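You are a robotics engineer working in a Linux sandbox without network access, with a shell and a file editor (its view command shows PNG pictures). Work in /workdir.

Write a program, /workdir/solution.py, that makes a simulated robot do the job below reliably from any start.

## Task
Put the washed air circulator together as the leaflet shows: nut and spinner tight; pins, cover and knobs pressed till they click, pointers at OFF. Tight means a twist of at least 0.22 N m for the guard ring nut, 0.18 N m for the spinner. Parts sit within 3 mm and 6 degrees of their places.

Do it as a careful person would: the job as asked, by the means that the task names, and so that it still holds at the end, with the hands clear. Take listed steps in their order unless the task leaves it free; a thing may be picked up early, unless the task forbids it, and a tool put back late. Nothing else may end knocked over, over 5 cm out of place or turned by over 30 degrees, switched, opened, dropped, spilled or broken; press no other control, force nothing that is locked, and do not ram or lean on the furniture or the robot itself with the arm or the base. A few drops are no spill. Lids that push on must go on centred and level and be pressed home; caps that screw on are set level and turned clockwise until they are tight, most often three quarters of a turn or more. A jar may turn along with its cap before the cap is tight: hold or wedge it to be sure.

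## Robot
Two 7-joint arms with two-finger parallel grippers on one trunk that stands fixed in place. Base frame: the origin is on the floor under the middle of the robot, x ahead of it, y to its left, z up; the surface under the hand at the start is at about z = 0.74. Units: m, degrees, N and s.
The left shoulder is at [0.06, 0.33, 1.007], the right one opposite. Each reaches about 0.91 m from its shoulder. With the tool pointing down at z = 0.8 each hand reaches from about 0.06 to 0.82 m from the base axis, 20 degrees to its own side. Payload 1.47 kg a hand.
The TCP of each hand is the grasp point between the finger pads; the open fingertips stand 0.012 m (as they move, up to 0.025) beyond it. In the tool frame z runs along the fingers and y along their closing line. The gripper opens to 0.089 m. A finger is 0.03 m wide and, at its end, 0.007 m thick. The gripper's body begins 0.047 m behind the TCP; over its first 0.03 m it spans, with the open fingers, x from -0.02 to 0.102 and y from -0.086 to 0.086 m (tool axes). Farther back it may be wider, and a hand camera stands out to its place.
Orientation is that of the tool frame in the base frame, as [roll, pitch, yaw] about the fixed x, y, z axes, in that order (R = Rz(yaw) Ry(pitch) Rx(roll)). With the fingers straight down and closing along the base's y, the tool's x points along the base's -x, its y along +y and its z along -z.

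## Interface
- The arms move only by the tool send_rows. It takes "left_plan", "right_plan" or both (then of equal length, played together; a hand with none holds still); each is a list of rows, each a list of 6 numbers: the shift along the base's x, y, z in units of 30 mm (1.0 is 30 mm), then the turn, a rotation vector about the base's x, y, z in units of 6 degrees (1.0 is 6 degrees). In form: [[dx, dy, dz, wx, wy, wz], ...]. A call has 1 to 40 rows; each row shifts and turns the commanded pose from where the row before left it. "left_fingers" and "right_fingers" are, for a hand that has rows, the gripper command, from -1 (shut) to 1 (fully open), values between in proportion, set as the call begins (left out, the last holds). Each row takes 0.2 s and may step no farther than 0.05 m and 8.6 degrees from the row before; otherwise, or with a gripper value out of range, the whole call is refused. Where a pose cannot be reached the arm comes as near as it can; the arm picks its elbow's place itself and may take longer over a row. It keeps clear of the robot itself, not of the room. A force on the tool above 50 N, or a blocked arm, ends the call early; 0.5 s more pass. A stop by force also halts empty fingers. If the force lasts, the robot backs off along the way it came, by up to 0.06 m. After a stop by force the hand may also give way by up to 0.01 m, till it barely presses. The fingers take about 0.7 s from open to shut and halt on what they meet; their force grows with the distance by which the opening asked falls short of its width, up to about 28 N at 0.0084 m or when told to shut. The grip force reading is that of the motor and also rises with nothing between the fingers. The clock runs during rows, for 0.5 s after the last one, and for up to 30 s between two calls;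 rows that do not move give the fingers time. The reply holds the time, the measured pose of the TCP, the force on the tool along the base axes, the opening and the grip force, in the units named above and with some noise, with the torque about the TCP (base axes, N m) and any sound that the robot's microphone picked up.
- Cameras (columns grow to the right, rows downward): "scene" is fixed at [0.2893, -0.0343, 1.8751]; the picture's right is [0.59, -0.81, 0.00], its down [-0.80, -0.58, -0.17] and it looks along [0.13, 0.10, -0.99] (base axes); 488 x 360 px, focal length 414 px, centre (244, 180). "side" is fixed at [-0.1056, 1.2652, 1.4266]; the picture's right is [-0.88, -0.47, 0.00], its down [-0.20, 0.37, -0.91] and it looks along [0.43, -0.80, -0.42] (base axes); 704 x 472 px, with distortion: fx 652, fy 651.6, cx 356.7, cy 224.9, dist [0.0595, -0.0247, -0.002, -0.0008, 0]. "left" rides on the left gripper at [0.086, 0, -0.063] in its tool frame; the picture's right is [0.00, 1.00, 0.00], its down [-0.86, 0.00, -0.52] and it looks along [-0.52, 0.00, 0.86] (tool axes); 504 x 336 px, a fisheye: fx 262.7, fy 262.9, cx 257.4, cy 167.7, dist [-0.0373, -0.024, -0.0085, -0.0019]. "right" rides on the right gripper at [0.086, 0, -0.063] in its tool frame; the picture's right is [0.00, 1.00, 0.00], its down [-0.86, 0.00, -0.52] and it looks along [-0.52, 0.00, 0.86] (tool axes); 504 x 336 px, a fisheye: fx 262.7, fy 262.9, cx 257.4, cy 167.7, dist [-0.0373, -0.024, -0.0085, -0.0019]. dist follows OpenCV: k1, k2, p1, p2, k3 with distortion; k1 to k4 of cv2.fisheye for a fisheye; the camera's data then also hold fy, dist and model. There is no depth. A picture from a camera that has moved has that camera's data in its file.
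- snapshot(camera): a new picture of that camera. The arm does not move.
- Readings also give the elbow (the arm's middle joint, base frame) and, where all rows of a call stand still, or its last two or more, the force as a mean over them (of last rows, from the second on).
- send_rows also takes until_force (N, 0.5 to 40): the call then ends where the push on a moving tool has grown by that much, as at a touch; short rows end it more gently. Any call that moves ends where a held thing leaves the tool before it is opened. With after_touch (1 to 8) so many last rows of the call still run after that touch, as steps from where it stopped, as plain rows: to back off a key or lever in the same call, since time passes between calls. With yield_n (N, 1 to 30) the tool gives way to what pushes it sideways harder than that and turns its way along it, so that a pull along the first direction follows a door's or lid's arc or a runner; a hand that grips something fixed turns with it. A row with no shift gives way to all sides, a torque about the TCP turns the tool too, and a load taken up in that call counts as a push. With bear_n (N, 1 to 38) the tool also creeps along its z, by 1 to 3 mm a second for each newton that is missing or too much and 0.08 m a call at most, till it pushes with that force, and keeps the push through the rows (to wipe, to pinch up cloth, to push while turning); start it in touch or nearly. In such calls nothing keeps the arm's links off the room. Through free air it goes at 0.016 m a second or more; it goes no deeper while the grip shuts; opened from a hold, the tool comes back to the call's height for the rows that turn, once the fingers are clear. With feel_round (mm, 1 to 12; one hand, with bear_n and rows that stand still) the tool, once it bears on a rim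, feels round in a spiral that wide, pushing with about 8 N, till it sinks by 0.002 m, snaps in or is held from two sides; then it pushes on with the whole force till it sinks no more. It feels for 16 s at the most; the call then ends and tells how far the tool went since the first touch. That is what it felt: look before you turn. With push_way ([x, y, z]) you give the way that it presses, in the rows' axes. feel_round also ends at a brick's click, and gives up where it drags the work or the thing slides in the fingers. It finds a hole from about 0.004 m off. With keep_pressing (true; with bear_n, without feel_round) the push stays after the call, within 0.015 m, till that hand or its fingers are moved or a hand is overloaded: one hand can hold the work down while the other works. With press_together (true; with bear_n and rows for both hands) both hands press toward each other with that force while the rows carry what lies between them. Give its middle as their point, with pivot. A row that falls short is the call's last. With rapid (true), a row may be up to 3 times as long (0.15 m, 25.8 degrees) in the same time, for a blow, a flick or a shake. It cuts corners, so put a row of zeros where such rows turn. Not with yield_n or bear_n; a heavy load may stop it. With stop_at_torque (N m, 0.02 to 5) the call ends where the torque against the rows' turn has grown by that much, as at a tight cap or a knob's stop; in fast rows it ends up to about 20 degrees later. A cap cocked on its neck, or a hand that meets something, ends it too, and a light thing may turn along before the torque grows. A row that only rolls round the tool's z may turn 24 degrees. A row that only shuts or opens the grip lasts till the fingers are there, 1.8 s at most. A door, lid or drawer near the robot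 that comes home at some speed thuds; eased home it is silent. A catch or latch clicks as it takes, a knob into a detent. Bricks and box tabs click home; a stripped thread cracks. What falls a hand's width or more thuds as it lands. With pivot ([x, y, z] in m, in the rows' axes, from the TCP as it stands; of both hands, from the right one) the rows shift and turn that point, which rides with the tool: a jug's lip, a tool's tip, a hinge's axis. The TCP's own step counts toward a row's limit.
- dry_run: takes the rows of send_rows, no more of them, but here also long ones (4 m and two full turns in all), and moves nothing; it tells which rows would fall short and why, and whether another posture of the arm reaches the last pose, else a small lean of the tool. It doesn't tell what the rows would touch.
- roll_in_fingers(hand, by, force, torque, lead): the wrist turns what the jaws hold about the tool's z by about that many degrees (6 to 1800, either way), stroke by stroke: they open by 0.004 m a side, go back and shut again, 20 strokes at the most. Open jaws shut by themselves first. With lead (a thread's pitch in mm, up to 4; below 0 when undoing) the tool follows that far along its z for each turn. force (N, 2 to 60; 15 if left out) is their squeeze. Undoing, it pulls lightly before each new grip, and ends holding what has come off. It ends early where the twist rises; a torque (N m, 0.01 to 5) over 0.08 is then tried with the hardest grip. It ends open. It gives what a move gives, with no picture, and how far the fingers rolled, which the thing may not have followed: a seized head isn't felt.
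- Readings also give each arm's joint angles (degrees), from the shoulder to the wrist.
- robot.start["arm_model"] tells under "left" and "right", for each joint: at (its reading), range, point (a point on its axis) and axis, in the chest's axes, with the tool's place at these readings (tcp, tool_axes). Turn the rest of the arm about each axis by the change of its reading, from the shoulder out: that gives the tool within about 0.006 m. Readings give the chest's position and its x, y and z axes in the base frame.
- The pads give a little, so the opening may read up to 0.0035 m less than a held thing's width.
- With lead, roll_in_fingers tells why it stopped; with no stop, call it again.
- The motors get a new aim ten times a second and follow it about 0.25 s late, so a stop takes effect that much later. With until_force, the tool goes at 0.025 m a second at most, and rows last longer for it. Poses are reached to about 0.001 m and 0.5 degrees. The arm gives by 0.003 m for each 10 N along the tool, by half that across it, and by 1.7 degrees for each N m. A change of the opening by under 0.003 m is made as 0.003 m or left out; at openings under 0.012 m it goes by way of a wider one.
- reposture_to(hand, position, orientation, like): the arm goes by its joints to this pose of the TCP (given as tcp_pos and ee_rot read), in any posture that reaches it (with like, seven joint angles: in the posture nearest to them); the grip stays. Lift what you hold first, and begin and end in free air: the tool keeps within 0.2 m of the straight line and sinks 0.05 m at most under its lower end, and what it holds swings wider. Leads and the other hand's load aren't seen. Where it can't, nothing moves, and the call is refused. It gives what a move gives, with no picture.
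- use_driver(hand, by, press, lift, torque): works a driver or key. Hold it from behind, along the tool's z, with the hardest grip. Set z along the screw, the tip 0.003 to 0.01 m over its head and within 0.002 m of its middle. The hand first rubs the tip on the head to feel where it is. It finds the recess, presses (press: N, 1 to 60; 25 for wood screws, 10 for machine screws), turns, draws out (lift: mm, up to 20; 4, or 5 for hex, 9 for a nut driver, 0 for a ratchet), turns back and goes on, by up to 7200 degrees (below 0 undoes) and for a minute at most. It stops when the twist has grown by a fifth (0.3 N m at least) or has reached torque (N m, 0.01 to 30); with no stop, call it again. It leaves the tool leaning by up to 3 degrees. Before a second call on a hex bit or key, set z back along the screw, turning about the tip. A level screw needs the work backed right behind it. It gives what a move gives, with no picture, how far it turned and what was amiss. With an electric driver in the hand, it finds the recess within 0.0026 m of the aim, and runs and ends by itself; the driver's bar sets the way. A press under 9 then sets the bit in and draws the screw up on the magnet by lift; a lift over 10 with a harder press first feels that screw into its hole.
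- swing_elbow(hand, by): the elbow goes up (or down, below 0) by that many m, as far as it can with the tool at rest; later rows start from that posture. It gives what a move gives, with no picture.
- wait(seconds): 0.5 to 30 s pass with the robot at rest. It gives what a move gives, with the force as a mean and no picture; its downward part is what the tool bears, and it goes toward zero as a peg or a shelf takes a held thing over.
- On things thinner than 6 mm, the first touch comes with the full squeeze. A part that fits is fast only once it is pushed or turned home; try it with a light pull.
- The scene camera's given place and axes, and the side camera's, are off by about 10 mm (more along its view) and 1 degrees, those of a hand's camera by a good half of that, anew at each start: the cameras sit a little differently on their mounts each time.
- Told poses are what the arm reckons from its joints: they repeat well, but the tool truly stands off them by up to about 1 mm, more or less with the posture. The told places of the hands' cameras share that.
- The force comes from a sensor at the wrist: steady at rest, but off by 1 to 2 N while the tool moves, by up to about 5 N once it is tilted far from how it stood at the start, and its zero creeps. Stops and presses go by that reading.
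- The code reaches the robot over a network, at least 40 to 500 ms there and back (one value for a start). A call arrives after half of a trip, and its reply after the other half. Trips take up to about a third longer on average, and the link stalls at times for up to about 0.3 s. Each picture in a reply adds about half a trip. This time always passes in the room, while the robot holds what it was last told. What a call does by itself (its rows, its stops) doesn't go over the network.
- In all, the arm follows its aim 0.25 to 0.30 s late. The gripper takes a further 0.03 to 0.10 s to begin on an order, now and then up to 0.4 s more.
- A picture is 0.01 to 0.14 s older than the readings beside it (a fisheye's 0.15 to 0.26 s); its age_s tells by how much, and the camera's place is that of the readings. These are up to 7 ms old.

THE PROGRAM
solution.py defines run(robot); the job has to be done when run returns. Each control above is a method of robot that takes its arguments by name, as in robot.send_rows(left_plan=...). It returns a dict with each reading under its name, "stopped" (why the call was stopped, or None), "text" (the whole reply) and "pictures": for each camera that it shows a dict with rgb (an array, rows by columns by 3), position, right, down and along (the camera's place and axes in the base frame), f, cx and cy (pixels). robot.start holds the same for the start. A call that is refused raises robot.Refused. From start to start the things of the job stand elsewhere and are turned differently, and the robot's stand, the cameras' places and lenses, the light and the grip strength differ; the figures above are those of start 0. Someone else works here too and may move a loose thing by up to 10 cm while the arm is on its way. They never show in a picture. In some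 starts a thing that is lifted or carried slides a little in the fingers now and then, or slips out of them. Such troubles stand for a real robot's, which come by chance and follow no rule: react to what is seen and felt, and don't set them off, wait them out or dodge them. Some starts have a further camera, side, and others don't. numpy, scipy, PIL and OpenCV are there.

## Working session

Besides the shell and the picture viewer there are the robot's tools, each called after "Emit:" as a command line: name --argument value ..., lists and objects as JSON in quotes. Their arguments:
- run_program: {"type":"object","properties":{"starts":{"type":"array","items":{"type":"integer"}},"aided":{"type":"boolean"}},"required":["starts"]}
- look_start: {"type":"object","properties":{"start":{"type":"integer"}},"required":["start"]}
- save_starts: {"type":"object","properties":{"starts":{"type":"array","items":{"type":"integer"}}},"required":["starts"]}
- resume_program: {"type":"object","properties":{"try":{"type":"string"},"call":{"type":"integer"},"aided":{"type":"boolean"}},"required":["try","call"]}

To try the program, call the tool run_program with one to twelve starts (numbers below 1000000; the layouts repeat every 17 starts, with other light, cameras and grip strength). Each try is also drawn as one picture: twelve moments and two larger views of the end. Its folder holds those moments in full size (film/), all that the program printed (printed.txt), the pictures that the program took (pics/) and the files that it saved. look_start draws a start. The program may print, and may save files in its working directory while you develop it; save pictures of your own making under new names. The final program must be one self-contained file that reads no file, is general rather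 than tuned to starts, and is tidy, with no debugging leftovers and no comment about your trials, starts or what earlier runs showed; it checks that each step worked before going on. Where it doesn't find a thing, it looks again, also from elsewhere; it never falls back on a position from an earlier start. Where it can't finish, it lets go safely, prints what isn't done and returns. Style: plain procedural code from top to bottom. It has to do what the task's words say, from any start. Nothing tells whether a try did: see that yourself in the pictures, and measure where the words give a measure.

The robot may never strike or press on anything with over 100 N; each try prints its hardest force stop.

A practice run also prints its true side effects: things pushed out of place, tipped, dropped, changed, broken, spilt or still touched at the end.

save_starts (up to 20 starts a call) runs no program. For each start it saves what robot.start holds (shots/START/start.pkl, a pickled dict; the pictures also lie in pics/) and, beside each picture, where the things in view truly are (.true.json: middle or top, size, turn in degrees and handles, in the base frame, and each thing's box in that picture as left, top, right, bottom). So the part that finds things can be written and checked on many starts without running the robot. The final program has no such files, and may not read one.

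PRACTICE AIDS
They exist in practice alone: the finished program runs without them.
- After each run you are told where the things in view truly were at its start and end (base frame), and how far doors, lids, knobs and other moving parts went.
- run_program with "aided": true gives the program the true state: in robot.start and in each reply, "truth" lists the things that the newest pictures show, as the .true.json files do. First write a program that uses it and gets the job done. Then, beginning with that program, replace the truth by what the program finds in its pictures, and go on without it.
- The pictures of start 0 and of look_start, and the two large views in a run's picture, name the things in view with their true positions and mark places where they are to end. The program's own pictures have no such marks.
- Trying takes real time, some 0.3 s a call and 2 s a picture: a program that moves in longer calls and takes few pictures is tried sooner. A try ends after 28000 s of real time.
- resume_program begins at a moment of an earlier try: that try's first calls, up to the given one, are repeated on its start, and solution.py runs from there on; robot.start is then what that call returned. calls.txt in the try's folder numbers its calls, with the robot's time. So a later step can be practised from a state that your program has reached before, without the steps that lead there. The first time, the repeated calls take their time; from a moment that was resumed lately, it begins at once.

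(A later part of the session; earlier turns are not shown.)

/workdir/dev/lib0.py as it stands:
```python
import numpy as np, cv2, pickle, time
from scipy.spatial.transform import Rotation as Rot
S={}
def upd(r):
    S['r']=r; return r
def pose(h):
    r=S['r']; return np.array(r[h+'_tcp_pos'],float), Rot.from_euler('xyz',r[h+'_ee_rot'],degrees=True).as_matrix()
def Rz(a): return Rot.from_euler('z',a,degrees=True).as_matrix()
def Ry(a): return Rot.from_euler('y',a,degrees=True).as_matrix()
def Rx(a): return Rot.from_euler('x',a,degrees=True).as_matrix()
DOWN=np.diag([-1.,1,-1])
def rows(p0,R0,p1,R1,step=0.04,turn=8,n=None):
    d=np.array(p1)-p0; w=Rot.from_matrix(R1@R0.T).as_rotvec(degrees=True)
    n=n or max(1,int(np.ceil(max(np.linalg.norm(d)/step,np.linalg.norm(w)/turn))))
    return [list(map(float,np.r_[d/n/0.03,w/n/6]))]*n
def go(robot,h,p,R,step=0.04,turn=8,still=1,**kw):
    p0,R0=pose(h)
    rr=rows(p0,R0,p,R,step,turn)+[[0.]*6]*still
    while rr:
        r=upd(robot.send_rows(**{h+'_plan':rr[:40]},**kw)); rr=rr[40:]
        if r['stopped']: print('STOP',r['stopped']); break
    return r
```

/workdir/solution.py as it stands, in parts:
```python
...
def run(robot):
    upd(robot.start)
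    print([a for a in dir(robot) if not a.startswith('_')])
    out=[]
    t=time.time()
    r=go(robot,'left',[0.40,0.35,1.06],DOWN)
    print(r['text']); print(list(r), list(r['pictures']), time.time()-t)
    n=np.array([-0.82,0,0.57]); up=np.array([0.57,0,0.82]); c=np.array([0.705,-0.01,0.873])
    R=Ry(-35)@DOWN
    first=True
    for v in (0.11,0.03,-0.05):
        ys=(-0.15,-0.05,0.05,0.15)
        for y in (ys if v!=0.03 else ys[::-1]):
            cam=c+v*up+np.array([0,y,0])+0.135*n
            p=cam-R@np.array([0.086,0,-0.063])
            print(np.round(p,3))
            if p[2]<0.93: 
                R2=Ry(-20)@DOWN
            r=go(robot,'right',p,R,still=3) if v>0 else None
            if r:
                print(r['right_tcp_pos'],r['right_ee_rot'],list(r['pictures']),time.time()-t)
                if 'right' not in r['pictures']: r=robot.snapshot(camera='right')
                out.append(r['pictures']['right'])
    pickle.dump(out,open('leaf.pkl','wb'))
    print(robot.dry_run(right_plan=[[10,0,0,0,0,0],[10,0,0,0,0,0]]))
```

```bash
cd /workdir; sed -i 's/for v in (0.11,0.03,-0.05)/for v in (0.12,0.03,-0.04)/; s/0.135\*n/0.145*n/; s/ if v>0 else None//' solution.py; sed -i 's/R=Ry(-35)@DOWN/R=Ry(-30)@DOWN/' solution.py; sed -i 's/    first=True/    go(robot,"right",[0.6,-0.2,1.08],R)/' solution.py
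```

```text
(no output)
```

Emit:
run_program --starts '[0]' --aided true

```text
start 0: the program ran to its end; ended at 38 s after 27 calls; force stops 0; side effects: none; picture: runs/002_start0/film.png
truly, at the start (base frame, m): fan body middle [0.445, 0.14, 0.82], turned -90.0 degrees; rear guard middle [0.477, 0.487, 0.764], turned -90.0 degrees; fan impeller middle [0.369, 0.341, 0.757], turned -90.0 degrees; front guard middle [0.483, -0.203, 0.771], turned -90.0 degrees; guard ring nut middle [0.545, -0.03, 0.751], turned -90.0 degrees; spinner middle [0.463, -0.045, 0.753], turned -95.0 degrees; centre cover middle [0.398, -0.03, 0.753], turned -90.0 degrees; locking pin middle [0.293, -0.158, 0.753], turned 59.0 degrees; locking pin middle [0.322, -0.234, 0.751], turned -13.0 degrees; locking pin middle [0.342, -0.276, 0.751], turned -55.0 degrees; control knob middle [0.346, 0.0, 0.752], turned -90.0 degrees; control knob middle [0.312, -0.109, 0.752], turned -136.0 degrees; guard tray middle [0.44, -0.145, 0.75], turned -90.0 degrees; fan leaflet middle [0.705, -0.01, 0.873], turned -90.0 degrees; blade tray middle [0.44, 0.425, 0.746], turned -90.0 degrees
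truly, at the end (base frame, m): fan body middle [0.445, 0.14, 0.82], turned -90.0 degrees; rear guard middle [0.477, 0.487, 0.764], turned -90.0 degrees; fan impeller middle [0.369, 0.341, 0.757], turned -90.0 degrees; front guard middle [0.483, -0.203, 0.771], turned -90.0 degrees; guard ring nut middle [0.545, -0.03, 0.751], turned -90.0 degrees; spinner middle [0.463, -0.045, 0.753], turned -95.0 degrees; centre cover middle [0.398, -0.03, 0.753], turned -90.0 degrees; locking pin middle [0.293, -0.158, 0.753], turned 59.0 degrees; locking pin middle [0.322, -0.234, 0.751], turned -13.0 degrees; locking pin middle [0.342, -0.276, 0.751], turned -55.0 degrees; control knob middle [0.346, 0.0, 0.752], turned -90.0 degrees; control knob middle [0.312, -0.109, 0.752], turned -136.0 degrees; fan leaflet middle [0.705, -0.01, 0.873], turned -90.0 degrees; socket bar switch middle [0.839, 0.398, 0.821], turned to -6.0 degrees (shut -6.0, open 6.0); blade tray middle [0.44, 0.425, 0.746], turned -90.0 degrees; guard tray middle [0.44, -0.145, 0.75], turned -90.0 degrees
truly, parts that move: socket bar switch turns from -6 (shut) to 6 (open) degrees: -6 at the start, -6 to -6 on the way, -6 at the end
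t hand would fall short': 'row 1, 2 (row 1: the arm is stretched; short by 0.251 m and 0.0 degrees; no clear posture reaches the last pose from here)', 'truth': [{'name': 'fan body', 'centre': [0.445, 0.14, 0.82], 'size': [0.17, 0.23, 0.161], 'yaw': -90.0, 'tilt': 0, 'foot_top_z': [0.74, 0.901]}, {'name': 'rear guard', 'centre': [0.477, 0.487, 0.764], 'size': [0.189, 0.223, 0.041], 'yaw': -90.0, 'tilt': 0, 'foot_top_z': [0.744, 0.785]}, {'name': 'fan impeller', 'centre': [0.369, 0.341, 0.757], 'size': [0.145, 0.142, 0.026], 'yaw': -90.0, 'tilt': 0, 'foot_top_z': [0.744, 0.77]}, {'name': 'front guard', 'centre': [0.483, -0.203, 0.771], 'size': [0.189, 0.197, 0.054], 'yaw': -90.0, 'tilt': 0, 'foot_top_z': [0.744, 0.798]}, {'name': 'guard ring nut', 'centre': [0.545, -0.03, 0.751], 'size': [0.05, 0.05, 0.014], 'yaw': -90.0, 'tilt': 0, 'foot_top_z': [0.744, 0.758]}, {'name': 'spinner', 'centre': [0.463, -0.045, 0.753], 'size': [0.03, 0.03, 0.018], 'yaw': -95.0, 'tilt': 0, 'foot_top_z': [0.744, 0.762]}, {'name': 'centre cover', 'centre': [0.398, -0.03, 0.753], 'size': [0.042, 0.042, 0.018], 'yaw': -90.0, 'tilt': 0, 'foot_top_z': [0.744, 0.762]}, {'name': 'locking pin', 'centre': [0.293, -0.158, 0.753], 'size': [0.014, 0.014, 0.027], 'yaw': 59.0, 'tilt': 103, 'foot_top_z': [0.741, 0.766]}, {'name': 'locking pin', 'centre': [0.322, -0.234, 0.751], 'size': [0.014, 0.014, 0.027], 'yaw': -13.0, 'tilt': 91, 'foot_top_z': [0.744, 0.758]}, {'name': 'locking pin', 'centre': [0.342, -0.276, 0.751], 'size': [0.014, 0.014, 0.027], 'yaw': -55.0, 'tilt': 91, 'foot_top_z': [0.744, 0.758]}, {'name': 'control knob', 'centre': [0.346, 0.0, 0.752], 'size': [0.027, 0.027, 0.017], 'yaw': -90.0, 'tilt': 0, 'foot_top_z': [0.744, 0.761]}, {'name': 'control knob', 'centre': [0.312, -0.109, 0.752], 'size':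 [0.027, 0.027, 0.017], 'yaw': -136.0, 'tilt': 0, 'foot_top_z': [0.744, 0.761]}, {'name': 'fan leaflet', 'centre': [0.705, -0.01, 0.873], 'size': [0.42, 0.193, 0.265], 'yaw': -90.0, 'tilt': 0, 'foot_top_z': [0.74, 1.005]}, {'name': 'socket bar switch', 'centre': [0.839, 0.398, 0.821], 'moves': 'turns', 'axis': [0.0, 1.0, 0.0], 'pivot': [0.839, 0.398, 0.819], 'now': -6.0, 'shut_open': [-6.0, 6.0]}, {'name': 'blade tray', 'centre': [0.44, 0.425, 0.746], 'size': [0.33, 0.31, 0.012], 'yaw': -90.0, 'tilt': 0, 'foot_top_z': [0.74, 0.752]}, {'name': 'guard tray', 'centre': [0.44, -0.145, 0.75], 'size': [0.33, 0.31, 0.02], 'yaw': -90.0, 'tilt': 0, 'foot_top_z': [0.74, 0.76]}], 'pictures': {}}
```

```bash
cd /workdir; ls runs/002_start0 runs/002_start0/pics; head -c 2500 runs/002_start0/printed.txt; echo; grep -v truth runs/002_start0/printed.txt | tail -26; cat runs/002_start0/calls.txt | head
```

```text
runs/002_start0:
calls.txt
film
film.png
leaf.pkl
pics
printed.txt
solution.py

runs/002_start0/pics:
000_left.json
000_left.png
000_right.json
000_right.png
000_scene.json
000_scene.png
000_side.json
000_side.png
005_right.json
005_right.png
007_right.json
007_right.png
010_right.json
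010_right.png
012_right.json
012_right.png
015_right.json
015_right.png
017_right.json
017_right.png
020_right.json
020_right.png
022_right.json
022_right.png
025_right.json
025_right.png
027_right.json
027_right.png
030_right.json
030_right.png
032_right.json
032_right.png
['Refused', 'start']
time_s: 2.5
left_tcp_pos: [0.4, 0.3507, 1.0596]
left_ee_rot: [180.0, 0.0, -180.0]
left_wrist_force: [-0.1, 0.3, 0.0]
left_torque: [-0.05, -0.01, 0.0]
left_opening: 0.0888
left_grip_force: 0.1
left_joint angles: [17.1, -28.4, -16.0, 127.3, -7.6, 80.2, -175.8]
left_elbow: [-0.026, 0.3718, 1.2889]
right_tcp_pos: [0.4033, -0.2267, 1.0421]
right_ee_rot: [-180.0, 0.0, 180.0]
right_wrist_force: [0.1, 0.1, 0.0]
right_torque: [-0.02, 0.01, 0.01]
right_opening: 0.0888
right_grip_force: 0.0
right_joint angles: [20.0, -23.5, -2.7, 127.5, -1.1, 76.0, -162.2]
right_elbow: [-0.0039, -0.356, 1.2971]
left joints allow a turn about the tool's z of: [0.0, -360.0]
chest position: [0.0001, -0.0, 1.0069]
chest axes: [[1.0, 0.0, 0.0], [0.0, 1.0, 0.0], [0.0, 0.0, 1.0]]
['stopped', 'text', 'time_s', 'left_tcp_pos', 'left_ee_rot', 'left_wrist_force', 'left_torque', 'left_opening', 'left_grip_force', 'left_joint angles', 'left_elbow', 'right_tcp_pos', 'right_ee_rot', 'right_wrist_force', 'right_torque', 'right_opening', 'right_grip_force', 'right_joint angles', 'right_elbow', "left joints allow a turn about the tool's z of", 'chest position', 'chest axes', 'truth', 'pictures'] [] 1.3539059162139893
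[ 0.76  -0.16   1.042]
[0.7599, -0.1602, 1.0417] [179.9, 30.0, 179.9] [] 3.8738207817077637
[ 0.76  -0.06   1.042]
[0.7608, -0.0603, 1.0431] [-179.7, 30.1, -179.9] [] 5.92666220664978
[0.76  0.04  1.042]
[0.7608, 0.0293, 1.0439] [-180.0, 30.1, -179.9] [] 8.017753839492798
[0.76  0.14  1.042]
[0.7596, 0.0305, 1.0425] [-179.9, 30.0, -179.9] [] 9.95315146446228
[0.709 0.14  0.969]
[0.7086, 0.1395, 0.9673] [179.7, 30.4, 179.9] [] 12.741701602935791
[0.709 0.04  0.969]
[0.7098, 0.0403, 0.9697] [179.9, 29.4, -179.9] [] 15.044112205505371
[ 0.709 -0.06   0.969]
[0.7097, -0.0596, 0.9689] [-179.9, 30.1, 179.9] [] 17.043150424957275
[ 0.709 -0.16   0.969]
[0.709, -0.1601, 0.9685] [-179.8, 30.1, -179.8] [] 19.172209978103638
[ 0.669 -0.16   0.911]
[0.669, -0.1602, 0.9118] [179.7, 30.0, 180.0] [] 21.13251304626465
[ 0.669 -0.06   0.911]
[0.6693, -0.0601, 0.9107] [-179.8, 30.1, 179.8] [] 23.12466788291931
[0.669 0.04  0.911]
[0.6688, 0.0404, 0.9112] [180.0, 30.0, -179.8] [] 25.09640645980835
[0.669 0.14  0.911]
[0.6704, 0.1401, 0.9113] [180.0, 30.0, -179.8] [] 27.18618607521057
{'stopped': None, 'text': 'right hand would fall short: row 1, 2 (row 1: the arm is stretched; short by 0.251 m and 0.0 degrees; no clear posture reaches the last pose from here)', 'right hand would fall sh
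chest position: [0.0001, -0.0, 1.0069]
chest axes: [[1.0, 0.0, 0.0], [0.0, 1.0, 0.0], [0.0, 0.0, 1.0]]
[ 0.76  -0.16   1.042]
[0.7599, -0.1602, 1.0417] [179.9, 30.0, 179.9] [] 3.8738207817077637
[ 0.76  -0.06   1.042]
[0.7608, -0.0603, 1.0431] [-179.7, 30.1, -179.9] [] 5.92666220664978
[0.76  0.04  1.042]
[0.7608, 0.0293, 1.0439] [-180.0, 30.1, -179.9] [] 8.017753839492798
[0.76  0.14  1.042]
[0.7596, 0.0305, 1.0425] [-179.9, 30.0, -179.9] [] 9.95315146446228
[0.709 0.14  0.969]
[0.7086, 0.1395, 0.9673] [179.7, 30.4, 179.9] [] 12.741701602935791
[0.709 0.04  0.969]
[0.7098, 0.0403, 0.9697] [179.9, 29.4, -179.9] [] 15.044112205505371
[ 0.709 -0.06   0.969]
[0.7097, -0.0596, 0.9689] [-179.9, 30.1, 179.9] [] 17.043150424957275
[ 0.709 -0.16   0.969]
[0.709, -0.1601, 0.9685] [-179.8, 30.1, -179.8] [] 19.172209978103638
[ 0.669 -0.16   0.911]
[0.669, -0.1602, 0.9118] [179.7, 30.0, 180.0] [] 21.13251304626465
[ 0.669 -0.06   0.911]
[0.6693, -0.0601, 0.9107] [-179.8, 30.1, 179.8] [] 23.12466788291931
[0.669 0.04  0.911]
[0.6688, 0.0404, 0.9112] [180.0, 30.0, -179.8] [] 25.09640645980835
[0.669 0.14  0.911]
[0.6704, 0.1401, 0.9113] [180.0, 30.0, -179.8] [] 27.18618607521057
1 2.5 s send_rows
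2 4.8 s send_rows
3 7.3 s send_rows
4 7.7 s snapshot
5 10.0 s send_rows
6 10.4 s snapshot
7 12.8 s send_rows
8 13.2 s snapshot
9 15.2 s send_rows
10 15.6 s snapshot
```

```bash
cd /workdir; cat > dev/cam.py <<'E'
import numpy as np, cv2
def project(p,X):
    d=np.asarray(X,float)-p['position']
    x,y,z=d@p['right'],d@p['down'],d@p['along']
    if p.get('model')=='fisheye':
        r=np.hypot(x,y)+1e-12; t=np.arctan2(r,z); k=p['dist']; t2=t*t
        td=t*(1+t2*(k[0]+t2*(k[1]+t2*(k[2]+t2*k[3]))))
        td=np.where(t>1.35,9,td)
        a,b=x/r*td,y/r*td
    else:
        a,b=x/z,y/z
        if 'dist' in p:
            k1,k2,p1,p2,k3=p['dist']; r2=a*a+b*b; g=1+r2*(k1+r2*(k2+r2*k3))
            a,b=a*g+2*p1*a*b+p2*(r2+2*a*a), b*g+p1*(r2+2*b*b)+2*p2*a*b
    return np.stack([p['cx']+p['f']*a,p['cy']+p.get('fy',p['f'])*b],-1)
def plane(p,o,u,v,w,h,res):
    a=(np.arange(w)-w/2+.5)*res; b=(np.arange(h)-h/2+.5)*res
    X=np.array(o)+a[None,:,None]*np.array(u)+b[:,None,None]*np.array(v)
    m=project(p,X).astype(np.float32)
    return cv2.remap(p['rgb'],m[...,0],m[...,1],cv2.INTER_CUBIC)
def save(f,im): cv2.imwrite(f,np.ascontiguousarray(im[...,::-1]))
E
python3 - <<'E'
import sys,pickle; sys.path.insert(0,'dev')
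from cam import *
P=pickle.load(open('runs/002_start0/leaf.pkl','rb'))
n=np.array([-0.82,0,0.57]); up=np.array([0.57,0,0.82]); c=np.array([0.705,-0.01,0.873])
ims=[]
for p in P:
    o=p['position']-((p['position']-c)@n)*n+0.0*up
    ims.append(plane(p,o-0.01*up,[0,-1,0],-up,640,480,0.0003))
save('/tmp/a.png',np.vstack([np.hstack([ims[3],ims[1],]),np.hstack([ims[0],ims[4]])]))
save('/tmp/b.png',np.vstack([np.hstack([ims[5],ims[6],]),np.hstack([ims[7],ims[11]])]))
save('/tmp/c.png',np.vstack([np.hstack([ims[10],ims[9],]),np.hstack([ims[8],ims[2]])]))
E
```

```text
(no output)
```

View /tmp/a.png

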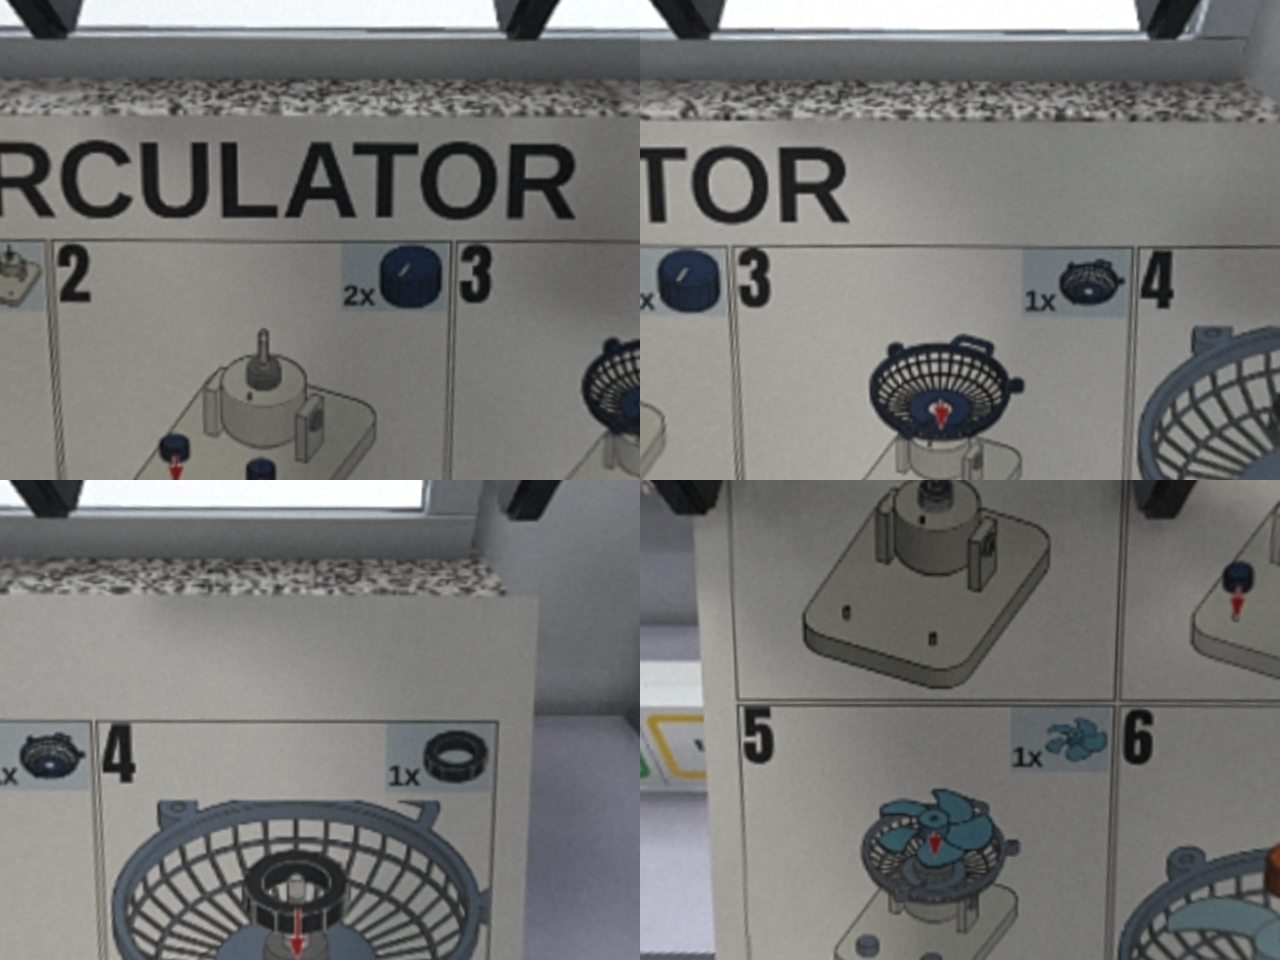

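View /tmp/b.png

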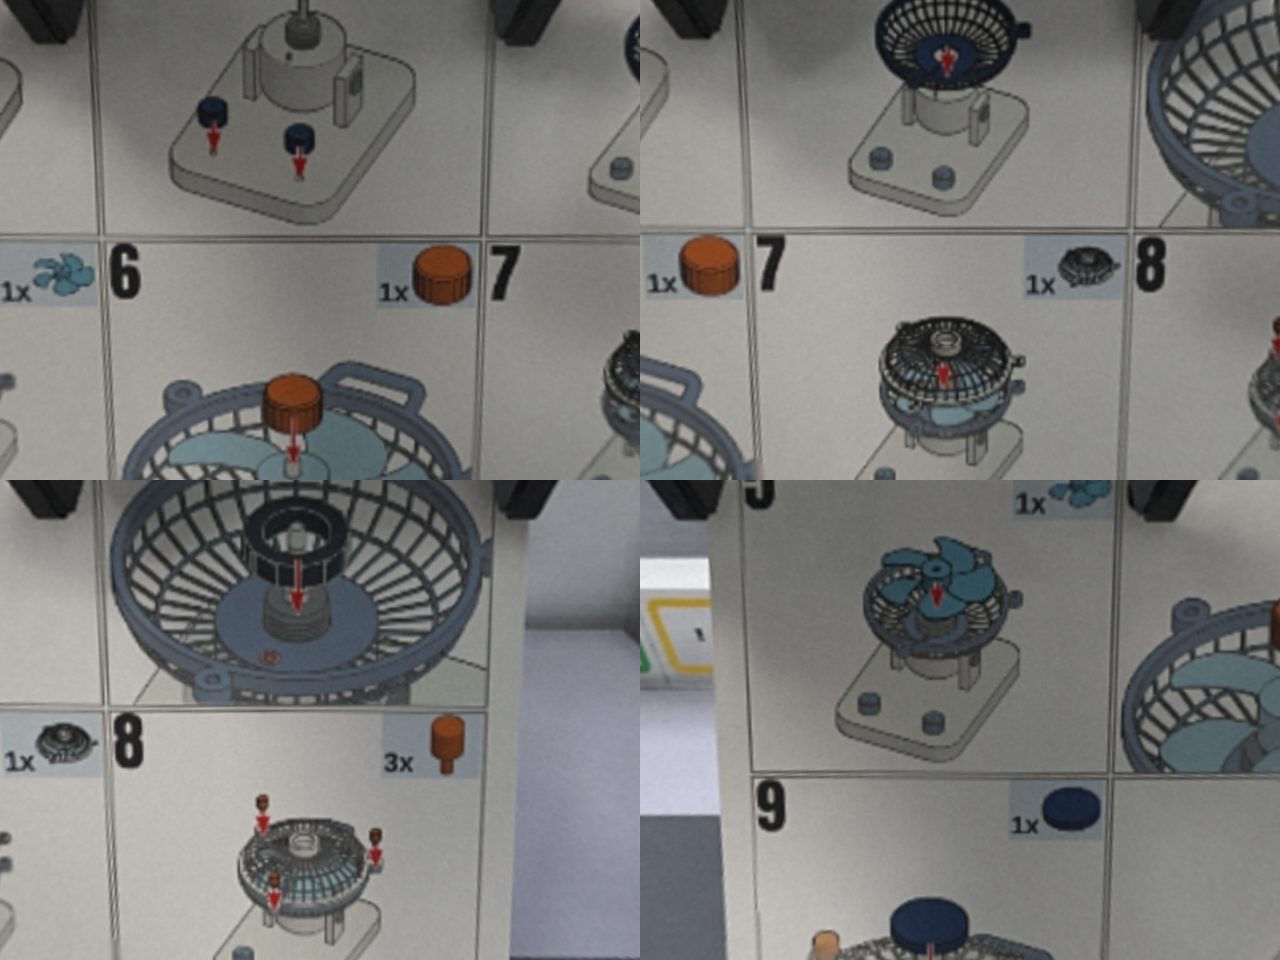

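View /tmp/c.png

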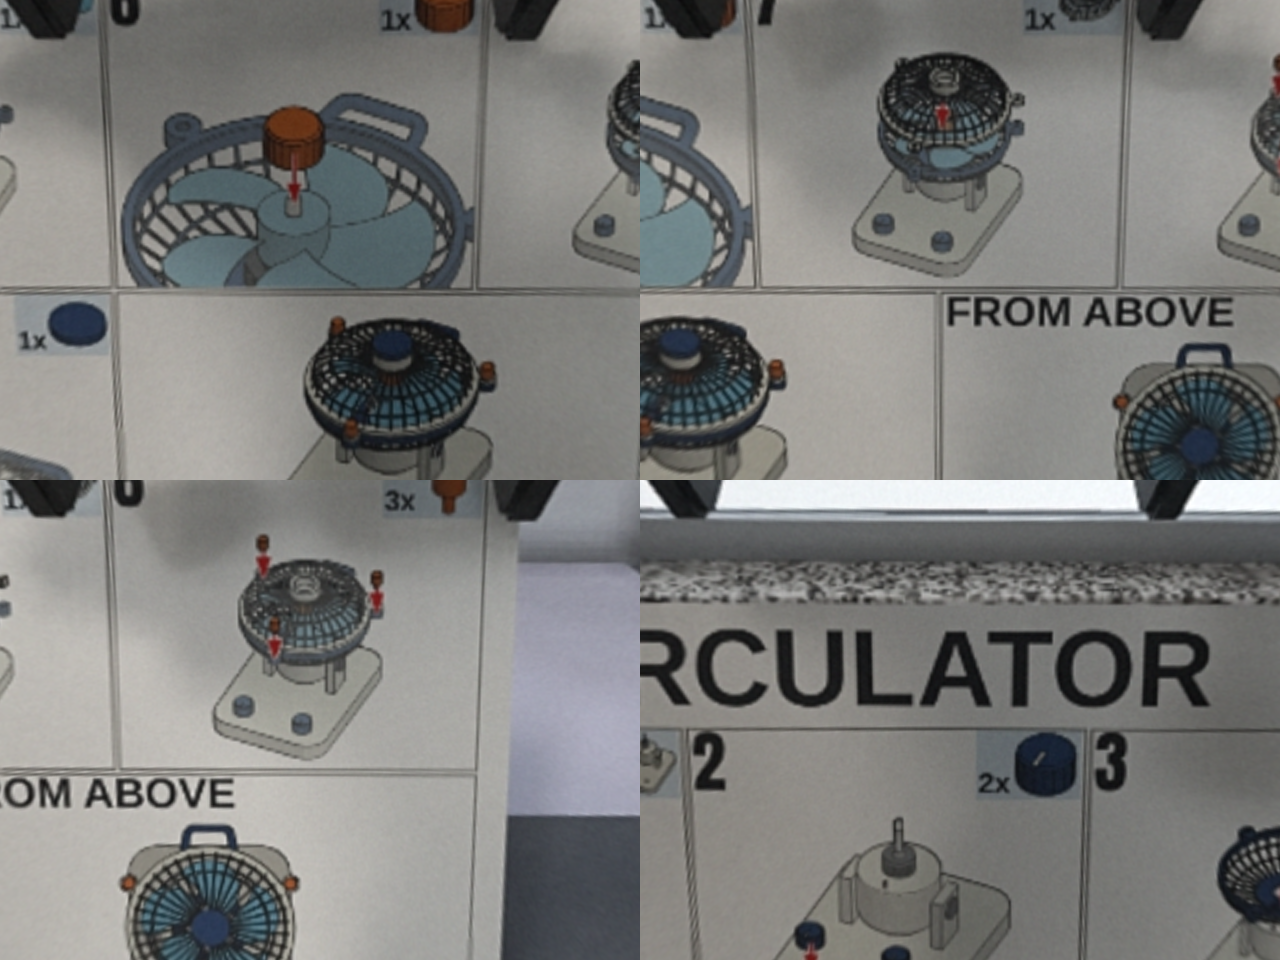

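```bash
cd /workdir; cat dev/lib0.py > solution.py; cat >> solution.py <<'E'
CAM=np.array([0.086,0,-0.063]); AL=np.array([-0.5175,0,0.8557])
def look(robot,h,tgt,dist,pitch=0,yaw=0,name=''):
    R=Rz(yaw)@Ry(pitch)@DOWN
    cam=np.array(tgt)-dist*R@AL
    p=cam-R@CAM
    p0,R0=pose(h)
    if np.linalg.norm((p-p0)[:2])>0.05:
        z=max(p0[2],p[2],0.95)
        go(robot,h,[p0[0],p0[1],z],R0,still=0); go(robot,h,[p[0],p[1],z],R,still=0)
    go(robot,h,p,R,still=3)
    r=robot.snapshot(camera=h); upd(r)
    print(name,np.round(p,3),r[h+'_tcp_pos'])
    OUT[name]=r['pictures'][h]
OUT={}
def run(robot):
    upd(robot.start)
    go(robot,'right',[0.35,-0.3,1.04],DOWN)
    h='left'
    look(robot,h,[0.48,0.14,0.86],0.19,25,0,'bodytop')
    look(robot,h,[0.48,0.14,0.87],0.15,0,0,'body1')
    look(robot,h,[0.48,0.14,0.87],0.13,-30,0,'body2')
    look(robot,h,[0.48,0.14,0.87],0.15,-15,-80,'body3')
    look(robot,h,[0.365,0.14,0.765],0.20,25,0,'paneltop')
    look(robot,h,[0.36,0.185,0.765],0.12,0,0,'stemL')
    look(robot,h,[0.36,0.095,0.765],0.12,0,0,'stemR')
    look(robot,h,[0.369,0.341,0.765],0.15,25,0,'imptop')
    look(robot,h,[0.369,0.341,0.765],0.14,-10,0,'imp1')
    look(robot,h,[0.465,0.487,0.755],0.20,25,0,'reartop')
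    look(robot,h,[0.465,0.487,0.755],0.20,-10,0,'rear1')
    go(robot,'left',[0.35,0.4,1.04],DOWN)
    h='right'
    look(robot,h,[0.49,-0.203,0.79],0.19,25,0,'fronttop')
    look(robot,h,[0.49,-0.203,0.79],0.16,-15,0,'front1')
    look(robot,h,[0.545,-0.03,0.755],0.135,0,0,'nut')
    look(robot,h,[0.43,-0.04,0.755],0.13,0,0,'spincover')
    look(robot,h,[0.33,-0.06,0.755],0.13,0,0,'knobs')
    look(robot,h,[0.31,-0.19,0.755],0.12,0,0,'pins1')
    look(robot,h,[0.33,-0.25,0.755],0.12,0,0,'pins2')
    look(robot,h,[0.32,-0.21,0.755],0.14,25,0,'pinstop')
    pickle.dump(OUT,open('close.pkl','wb'))
E
```

```text
(no output)
```

Emit:
run_program --starts '[0]'

```text
start 0: the program crashed; ended at 7 s after 5 calls; force stops 0; side effects: none; picture: runs/003_start0/film.png
truly, at the start (base frame, m): fan body middle [0.445, 0.14, 0.82], turned -90.0 degrees; rear guard middle [0.477, 0.487, 0.764], turned -90.0 degrees; fan impeller middle [0.369, 0.341, 0.757], turned -90.0 degrees; front guard middle [0.483, -0.203, 0.771], turned -90.0 degrees; guard ring nut middle [0.545, -0.03, 0.751], turned -90.0 degrees; spinner middle [0.463, -0.045, 0.753], turned -95.0 degrees; centre cover middle [0.398, -0.03, 0.753], turned -90.0 degrees; locking pin middle [0.293, -0.158, 0.753], turned 59.0 degrees; locking pin middle [0.322, -0.234, 0.751], turned -13.0 degrees; locking pin middle [0.342, -0.276, 0.751], turned -55.0 degrees; control knob middle [0.346, 0.0, 0.752], turned -90.0 degrees; control knob middle [0.312, -0.109, 0.752], turned -136.0 degrees; guard tray middle [0.44, -0.145, 0.75], turned -90.0 degrees; fan leaflet middle [0.705, -0.01, 0.873], turned -90.0 degrees; blade tray middle [0.44, 0.425, 0.746], turned -90.0 degrees
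truly, at the end (base frame, m): fan body middle [0.445, 0.14, 0.82], turned -90.0 degrees; rear guard middle [0.477, 0.487, 0.764], turned -90.0 degrees; fan impeller middle [0.369, 0.341, 0.757], turned -90.0 degrees; front guard middle [0.483, -0.203, 0.771], turned -90.0 degrees; guard ring nut middle [0.545, -0.03, 0.751], turned -90.0 degrees; spinner middle [0.463, -0.045, 0.753], turned -95.0 degrees; centre cover middle [0.398, -0.03, 0.753], turned -90.0 degrees; locking pin middle [0.293, -0.158, 0.753], turned 59.0 degrees; locking pin middle [0.322, -0.234, 0.751], turned -13.0 degrees; locking pin middle [0.342, -0.276, 0.751], turned -55.0 degrees; control knob middle [0.346, 0.0, 0.752], turned -90.0 degrees; control knob middle [0.312, -0.109, 0.752], turned -136.0 degrees; fan leaflet middle [0.705, -0.01, 0.873], turned -90.0 degrees; guard tray middle [0.44, -0.145, 0.75], turned -90.0 degrees; blade tray middle [0.44, 0.425, 0.746], turned -90.0 degrees; socket bar switch middle [0.839, 0.398, 0.821], turned to -6.0 degrees (shut -6.0, open 6.0)
truly, parts that move: socket bar switch turns from -6 (shut) to 6 (open) degrees: -6 at the start, -6 to -6 on the way, -6 at the end
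STOP stopped in row 4 (right hand): the arm was blocked; the commanded pose is now the measured one
Traceback (most recent call last):
  File "solution.py", line 41, in run
    look(robot,h,[0.48,0.14,0.86],0.19,25,0,'bodytop')
    ~~~~^^^^^^^^^^^^^^^^^^^^^^^^^^^^^^^^^^^^^^^^^^^^^^
  File "solution.py", line 34, in look
    print(name,np.round(p,3),r[h+'_tcp_pos'])
                             ~^^^^^^^^^^^^^^
KeyError: 'left_tcp_pos'
```

View /workdir/runs/003_start0/film.png

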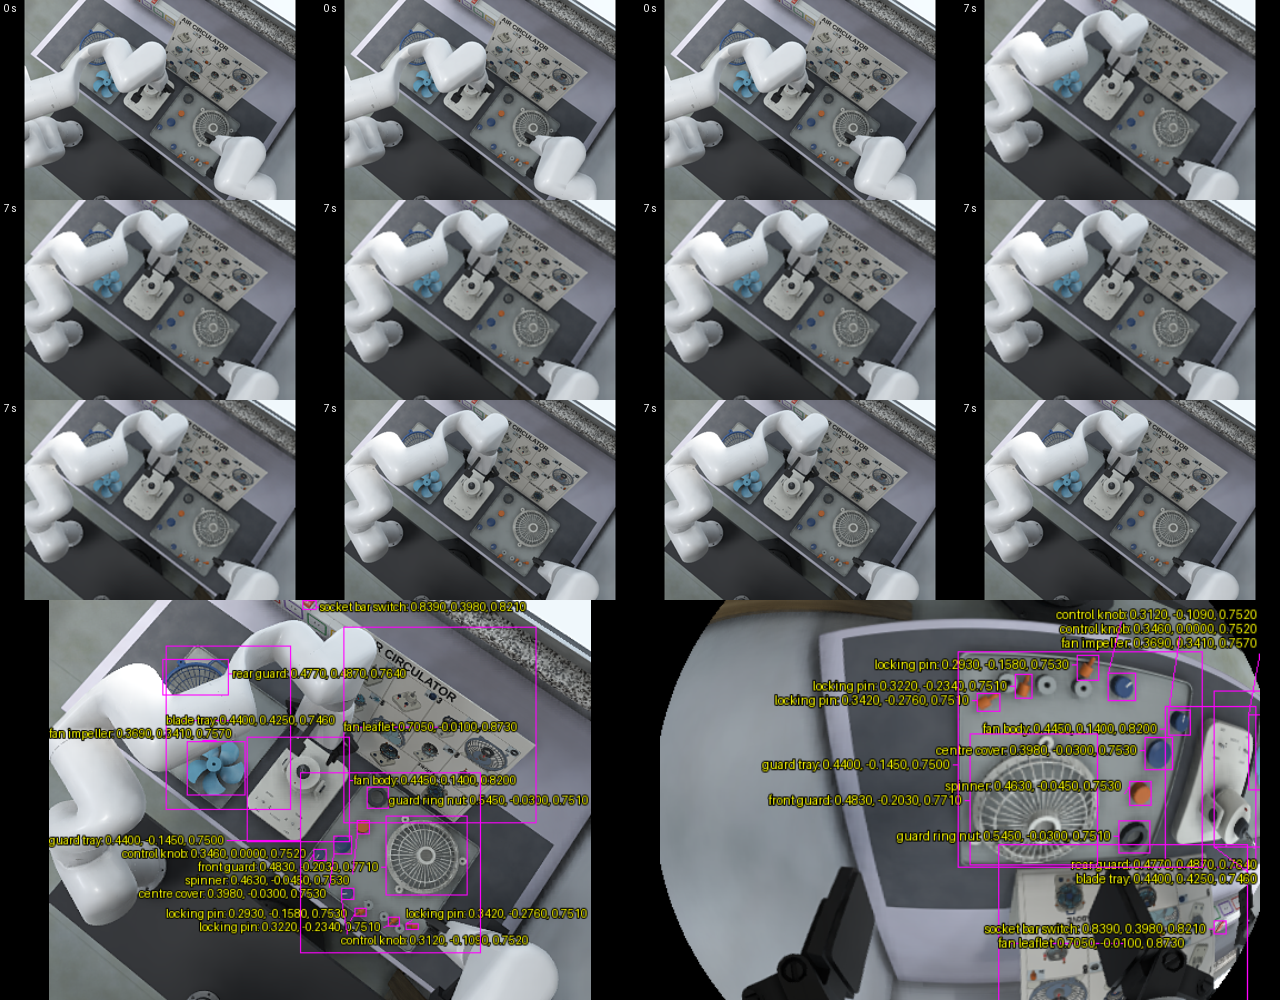

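```bash
cd /workdir; cat runs/003_start0/calls.txt; ls runs/003_start0/film; python3 -c "
import cv2;print(cv2.imread('runs/003_start0/film.png').shape)"
```

```text
1 1.6 s send_rows
2 2.7 s send_rows
3 4.4 s send_rows
4 6.6 s send_rows
5 6.9 s snapshot
00_0s.png
01_0s.png
02_0s.png
03_7s.png
04_7s.png
05_7s.png
06_7s.png
07_7s.png
08_7s.png
09_7s.png
10_7s.png
11_7s.png
(1000, 1280, 3)
```

```bash
cd /workdir; cat > dev/kin.py <<'E'
import numpy as np, pickle
from scipy.spatial.transform import Rotation as Rot
from scipy.optimize import least_squares
M=pickle.load(open('/workdir/shots/0/start.pkl','rb'))['arm_model']
CH=np.array([0,0,1.007])
def fk(h,q,pts=False):
    m=M[h]; R=np.eye(3); t=np.zeros(3); P=[]
    for i in range(7):
        a=np.array(m['axis'][i]); a/=np.linalg.norm(a); p=np.array(m['point'][i])
        P.append(R@p+t+CH)
        Ri=Rot.from_rotvec(a*np.radians(q[i]-m['at'][i])).as_matrix()
        t=t+R@(p-Ri@p); R=R@Ri
    out=(R@np.array(m['tcp'])+t+CH, R@np.array(m['tool_axes']).T)
    return out+(np.array(P),) if pts else out
if __name__=='__main__':
    for h in M:
        P=np.array(M[h]['point']); print(h,np.linalg.norm(P[3]-P[1]),np.linalg.norm(P[4]-P[3]),P[6]-P[5],np.array(M[h]['tcp'])-P[6])
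        print(np.round(fk(h,[0]*7,True)[2],4),np.round(fk(h,[0]*7)[0],4),np.round(fk(h,[0]*7)[1],3))
        for q4 in (10,15,18,20,22,23,24,25,30,40,150,160,170,180):
            P=fk(h,[0,0,0,q4,0,0,0],True)[2]; print(q4,round(np.linalg.norm(P[4]-P[1]),4),end='; ')
        print()
E
python3 dev/kin.py
cat dev/lib0.py > solution.py; cat >> solution.py <<'E'
def st(r,h): print(r['time_s'],r[h+'_tcp_pos'],r[h+'_ee_rot'],r[h+'_joint angles'],r[h+'_elbow'],r[h+'_wrist_force'],r['stopped'],[ (k,v) for k,v in r.items() if k not in KEYS])
def run(robot):
    global KEYS
    upd(robot.start); KEYS=set(robot.start)
    st(go(robot,'right',[0.35,-0.3,1.04],DOWN),'right')
    st(upd(robot.wait(seconds=1)),'right')
    st(go(robot,'right',[0.4,-0.23,1.04],DOWN),'right')
    st(go(robot,'left',[0.35,0.4,1.04],Rz(60)@DOWN),'left')
    for a in (-45,-90,-135,-180):
        st(go(robot,'right',[0.4,-0.23,1.04],Rz(a)@DOWN),'right')
    st(go(robot,'right',[0.35,-0.3,1.04],Rz(-90)@DOWN),'right')
    for p in ([0.3,-0.3,0.9],[0.5,-0.3,0.9],[0.7,-0.3,0.9],[0.75,-0.3,0.9],[0.8,-0.3,0.9],[0.5,-0.3,1.0],[0.45,0,1.0],[0.45,0.2,1.0],[0.3,0.1,1.0],[0.3,-0.1,1.0]):
        if p[0]>0.6: p=[0.06+(p[0]-0.06)*0.995,-0.36,0.9]
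        st(go(robot,'right',p,Rz(-90)@DOWN),'right')
E
```

```text
left 0.29766235905804417 0.35113030344873397 [ 0.0661 -0.0376 -0.097 ] [ 1.000e-04  1.000e-04 -1.498e-01]
[[ 0.06    0.33    1.007 ]
 [ 0.06    0.33    1.007 ]
 [ 0.06    0.33    1.3   ]
 [ 0.1125  0.33    1.3   ]
 [ 0.035   0.33    1.6425]
 [ 0.035   0.33    1.6425]
 [-0.041   0.33    1.7395]] [-0.041   0.3299  1.8893] [[-1. -0. -0.]
 [ 0. -1.  0.]
 [-0.  0.  1.]]
10 0.6447; 15 0.6473; 18 0.6482; 20 0.6486; 22 0.6488; 23 0.6488; 24 0.6488; 25 0.6487; 30 0.6476; 40 0.6416; 150 0.293; 160 0.2425; 170 0.1908; 180 0.1391; 
right 0.2976947765749342 0.351145610822633 [ 0.0723  0.0232 -0.097 ] [ 0.000e+00  1.000e-04 -1.498e-01]
[[ 0.06   -0.33    1.007 ]
 [ 0.06   -0.33    1.007 ]
 [ 0.06   -0.33    1.3   ]
 [ 0.1126 -0.33    1.3   ]
 [ 0.0351 -0.33    1.6425]
 [ 0.0351 -0.33    1.6425]
 [-0.0408 -0.33    1.7395]] [-0.0407 -0.33    1.8893] [[-1. -0.  0.]
 [ 0. -1.  0.]
 [ 0.  0.  1.]]
10 0.6448; 15 0.6473; 18 0.6482; 20 0.6486; 22 0.6488; 23 0.6488; 24 0.6488; 25 0.6487; 30 0.6476; 40 0.6417; 150 0.293; 160 0.2425; 170 0.1908; 180 0.1391; 
```

Emit:
run_program --starts '[0]'

```text
start 0: the program ran to its end; ended at 42 s after 19 calls; force stops 0; side effects: none; picture: runs/004_start0/film.png
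truly, at the start (base frame, m): fan body middle [0.445, 0.14, 0.82], turned -90.0 degrees; rear guard middle [0.477, 0.487, 0.764], turned -90.0 degrees; fan impeller middle [0.369, 0.341, 0.757], turned -90.0 degrees; front guard middle [0.483, -0.203, 0.771], turned -90.0 degrees; guard ring nut middle [0.545, -0.03, 0.751], turned -90.0 degrees; spinner middle [0.463, -0.045, 0.753], turned -95.0 degrees; centre cover middle [0.398, -0.03, 0.753], turned -90.0 degrees; locking pin middle [0.293, -0.158, 0.753], turned 59.0 degrees; locking pin middle [0.322, -0.234, 0.751], turned -13.0 degrees; locking pin middle [0.342, -0.276, 0.751], turned -55.0 degrees; control knob middle [0.346, 0.0, 0.752], turned -90.0 degrees; control knob middle [0.312, -0.109, 0.752], turned -136.0 degrees; guard tray middle [0.44, -0.145, 0.75], turned -90.0 degrees; fan leaflet middle [0.705, -0.01, 0.873], turned -90.0 degrees; blade tray middle [0.44, 0.425, 0.746], turned -90.0 degrees
truly, at the end (base frame, m): fan body middle [0.445, 0.14, 0.82], turned -90.0 degrees; rear guard middle [0.477, 0.487, 0.764], turned -90.0 degrees; fan impeller middle [0.369, 0.341, 0.757], turned -90.0 degrees; front guard middle [0.483, -0.203, 0.771], turned -90.0 degrees; guard ring nut middle [0.545, -0.03, 0.751], turned -90.0 degrees; spinner middle [0.463, -0.045, 0.753], turned -95.0 degrees; centre cover middle [0.398, -0.03, 0.753], turned -90.0 degrees; locking pin middle [0.293, -0.158, 0.753], turned 59.0 degrees; locking pin middle [0.322, -0.234, 0.751], turned -13.0 degrees; locking pin middle [0.342, -0.276, 0.751], turned -55.0 degrees; control knob middle [0.346, 0.0, 0.752], turned -90.0 degrees; control knob middle [0.312, -0.109, 0.752], turned -136.0 degrees; guard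 tray middle [0.44, -0.145, 0.75], turned -90.0 degrees; blade tray middle [0.44, 0.425, 0.746], turned -90.0 degrees; fan leaflet middle [0.705, -0.01, 0.873], turned -90.0 degrees
0, -180.0]), ('stops so far', 1)]
22.2 [0.2993, -0.3003, 0.9002] [179.8, 0.2, 89.8] [5.0, -45.2, 2.2, 165.2, 1.6, 59.9, -84.0] [-0.111, -0.3429, 1.2509] [0.4, -0.3, 0.1] None [("right joints allow a turn about the tool's z of", [320.0, -160.0]), ('stops so far', 1)]
24.5 [0.5011, -0.2997, 0.9001] [-179.9, -0.2, 90.3] [3.8, -0.4, 0.1, 129.0, 0.2, 51.4, -86.5] [0.1111, -0.3271, 1.2999] [-0.3, 0.1, 0.3] None [("right joints allow a turn about the tool's z of", [260.0, -80.0]), ('stops so far', 1)]
26.8 [0.6964, -0.3597, 0.8997] [180.0, -0.2, 89.9] [-1.6, 36.4, -1.6, 77.0, 1.2, 66.7, -93.3] [0.2762, -0.3382, 1.2122] [-0.2, -0.1, 0.1] None [("right joints allow a turn about the tool's z of", [290.0, -90.0]), ('stops so far', 1)]
28.4 [0.7467, -0.3599, 0.8998] [179.8, 0.2, 90.0] [-1.8, 50.4, -1.3, 53.4, 0.8, 76.0, -92.8] [0.3191, -0.339, 1.1531] [0.2, 0.1, -0.1] None [("right joints allow a turn about the tool's z of", [280.0, -90.0]), ('stops so far', 1)]
29.6 [0.7679, -0.3601, 0.9004] [179.7, 0.2, 89.9] [-2.0, 62.4, -1.1, 32.1, 0.8, 85.2, -92.5] [0.344, -0.3411, 1.0961] [0.0, 0.3, -0.1] None [('right hand out of reach, approached as far as the arm can', 'row 1 (row 1: the arm is stretched; short by 0.003 m and 0.0 degrees)'), ("right joints allow a turn about the tool's z of", [270.0, -80.0]), ('stops so far', 1)]
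32.5 [0.5001, -0.2997, 1.0007] [-179.8, 0.1, 89.9] [2.4, -6.4, 1.5, 118.4, 0.0, 68.2, -86.0] [0.0789, -0.3281, 1.3039] [0.1, 0.0, 0.0] None [("right joints allow a turn about the tool's z of", [260.0, -90.0]), ('stops so far', 1)]
35.2 [0.4498, 0.0009, 1.0003] [179.9, 0.0, 89.9] [20.5, 7.2, 21.0, 103.3, -2.8, 69.9, -47.6] [0.1329, -0.2819, 1.2919] [0.0, 0.1, 0.3] None [("right joints allow a turn about the tool's z of", [220.0, -130.0]), ('stops so far', 1)]
37.5 [0.4502, 0.1993, 0.9992] [-179.9, -0.1, 90.0] [42.4, 43.6, 22.5, 51.2, -15.2, 87.5, -30.1] [0.2211, -0.1551, 1.186] [-0.4, 0.2, 0.1] None [("right joints allow a turn about the tool's z of", [220.0, -150.0]), ('stops so far', 1)]
39.6 [0.3001, 0.0991, 0.9998] [-179.9, -0.1, 90.0] [32.9, 3.5, 28.5, 107.9, -1.6, 69.0, -28.0] [0.1001, -0.2738, 1.297] [0.1, 0.1, 0.4] None [("right joints allow a turn about the tool's z of", [200.0, -140.0]), ('stops so far', 1)]
41.7 [0.2993, -0.0996, 0.9998] [-179.9, -0.1, 90.0] [27.3, -29.2, 13.8, 138.0, 7.3, 70.6, -53.0] [-0.0329, -0.3641, 1.2881] [0.0, 0.2, 0.0] None [("right joints allow a turn about the tool's z of", [270.0, -200.0]), ('stops so far', 1)]
```

```bash
cd /workdir; head -10 runs/004_start0/printed.txt
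```

```text
1.6 [0.35, -0.2992, 1.0394] [-179.9, -0.1, 180.0] [16.9, -37.6, -8.1, 137.6, -5.0, 79.9, -168.7] [-0.0701, -0.3772, 1.271] [-0.1, 0.2, 0.1] None [("right joints allow a turn about the tool's z of", [360.0, -90.0]), ('the right forearm leant on something, up to 24 N', '')]
3.5 [0.3496, -0.2994, 1.0391] [-179.8, -0.2, 180.0] [16.9, -37.6, -8.1, 137.6, -5.1, 79.9, -168.7] [-0.0701, -0.3772, 1.271] [0.0, 0.1, 0.2] None [('left_mean force', [0.21, 0.33, 0.08]), ('right_mean force', [-0.02, 0.03, 0.18]), ('the right forearm leant on something, up to 22 N', '')]
STOP stopped in row 2 (right hand): the arm was blocked; the commanded pose is now the measured one
4.7 [0.3541, -0.2956, 1.0413] [180.0, 0.0, 180.0] [17.2, -36.6, -7.9, 136.7, -4.7, 79.7, -168.2] [-0.0652, -0.3761, 1.273] [0.0, -0.1, 0.1] stopped in row 2 (right hand): the arm was blocked; the commanded pose is now the measured one [("right joints allow a turn about the tool's z of", [360.0, -90.0]), ('the right forearm leant on something, up to 24 N', ''), ('stops so far', 1), ('stopped in row 2 (right hand)', 'the arm was blocked; the commanded pose is now the measured one')]
7.5 [0.3502, 0.3998, 1.0396] [179.9, 0.2, -120.0] [5.0, -37.1, -13.6, 136.6, -8.6, 79.8, -124.4] [-0.0741, 0.3541, 1.2721] [0.0, -0.1, 0.1] None [("left joints allow a turn about the tool's z of", [130.0, -360.0]), ('the right forearm leant on something, up to 8 N', ''), ('stops so far', 1)]
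9.9 [0.4009, -0.2296, 1.0399] [-179.9, 0.0, 134.7] [11.2, -24.1, 4.3, 128.3, 1.8, 75.8, -120.0] [-0.0109, -0.3402, 1.2959] [0.0, 0.1, 0.1] None [("right joints allow a turn about the tool's z of", [360.0, -60.0]), ('stops so far', 1)]
12.3 [0.3996, -0.23, 1.0402] [179.7, 0.2, 90.0] [3.9, -25.0, 10.3, 128.7, 4.2, 75.8, -77.6] [-0.0182, -0.3259, 1.2941] [-0.1, -0.1, 0.2] None [("right joints allow a turn about the tool's z of", [320.0, -110.0]), ('stops so far', 1)]
14.6 [0.4007, -0.2306, 1.0401] [179.8, 0.2, 45.2] [-5.5, -25.5, 17.9, 128.2, 7.6, 76.5, -36.2] [-0.019, -0.3059, 1.2931] [0.1, -0.1, 0.0] None [("right joints allow a turn about the tool's z of", [280.0, -150.0]), ('stops so far', 1)]
16.9 [0.4002, -0.2302, 1.0403] [-179.9, -0.2, -0.2] [-13.4, -27.2, 24.0, 128.3, 11.1, 76.9, 5.9] [-0.0239, -0.288, 1.2901] [0.1, -0.1, 0.2] None [("right joints allow a turn about the tool's z of", [230.0, -200.0]), ('stops so far', 1)]
20.3 [0.3497, -0.2992, 1.0396] [-179.7, 0.0, 90.3] [5.0, -37.0, 0.8, 137.5, 0.5, 79.8, -84.8] [-0.0741, -0.3411, 1.273] [0.1, -0.1, 0.2] None [("right joints allow a turn about the tool's z of", [340.0, -180.0]), ('stops so far', 1)]
```

```bash
cd /workdir; python3 - <<'E'
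import cv2, numpy as np
ims=[]
for i in (0,1,3,7,9,11):
    im=cv2.imread(f'/workdir/shots/{i}/pics/000_side.png'); 
    im=cv2.resize(im,(704,472)); cv2.putText(im,str(i),(5,25),0,0.9,(0,0,255),2); ims.append(im)
cv2.imwrite('/tmp/a.png',np.vstack([np.hstack(ims[i*2:i*2+2]) for i in range(3)]))
E
```

```text
(no output)
```

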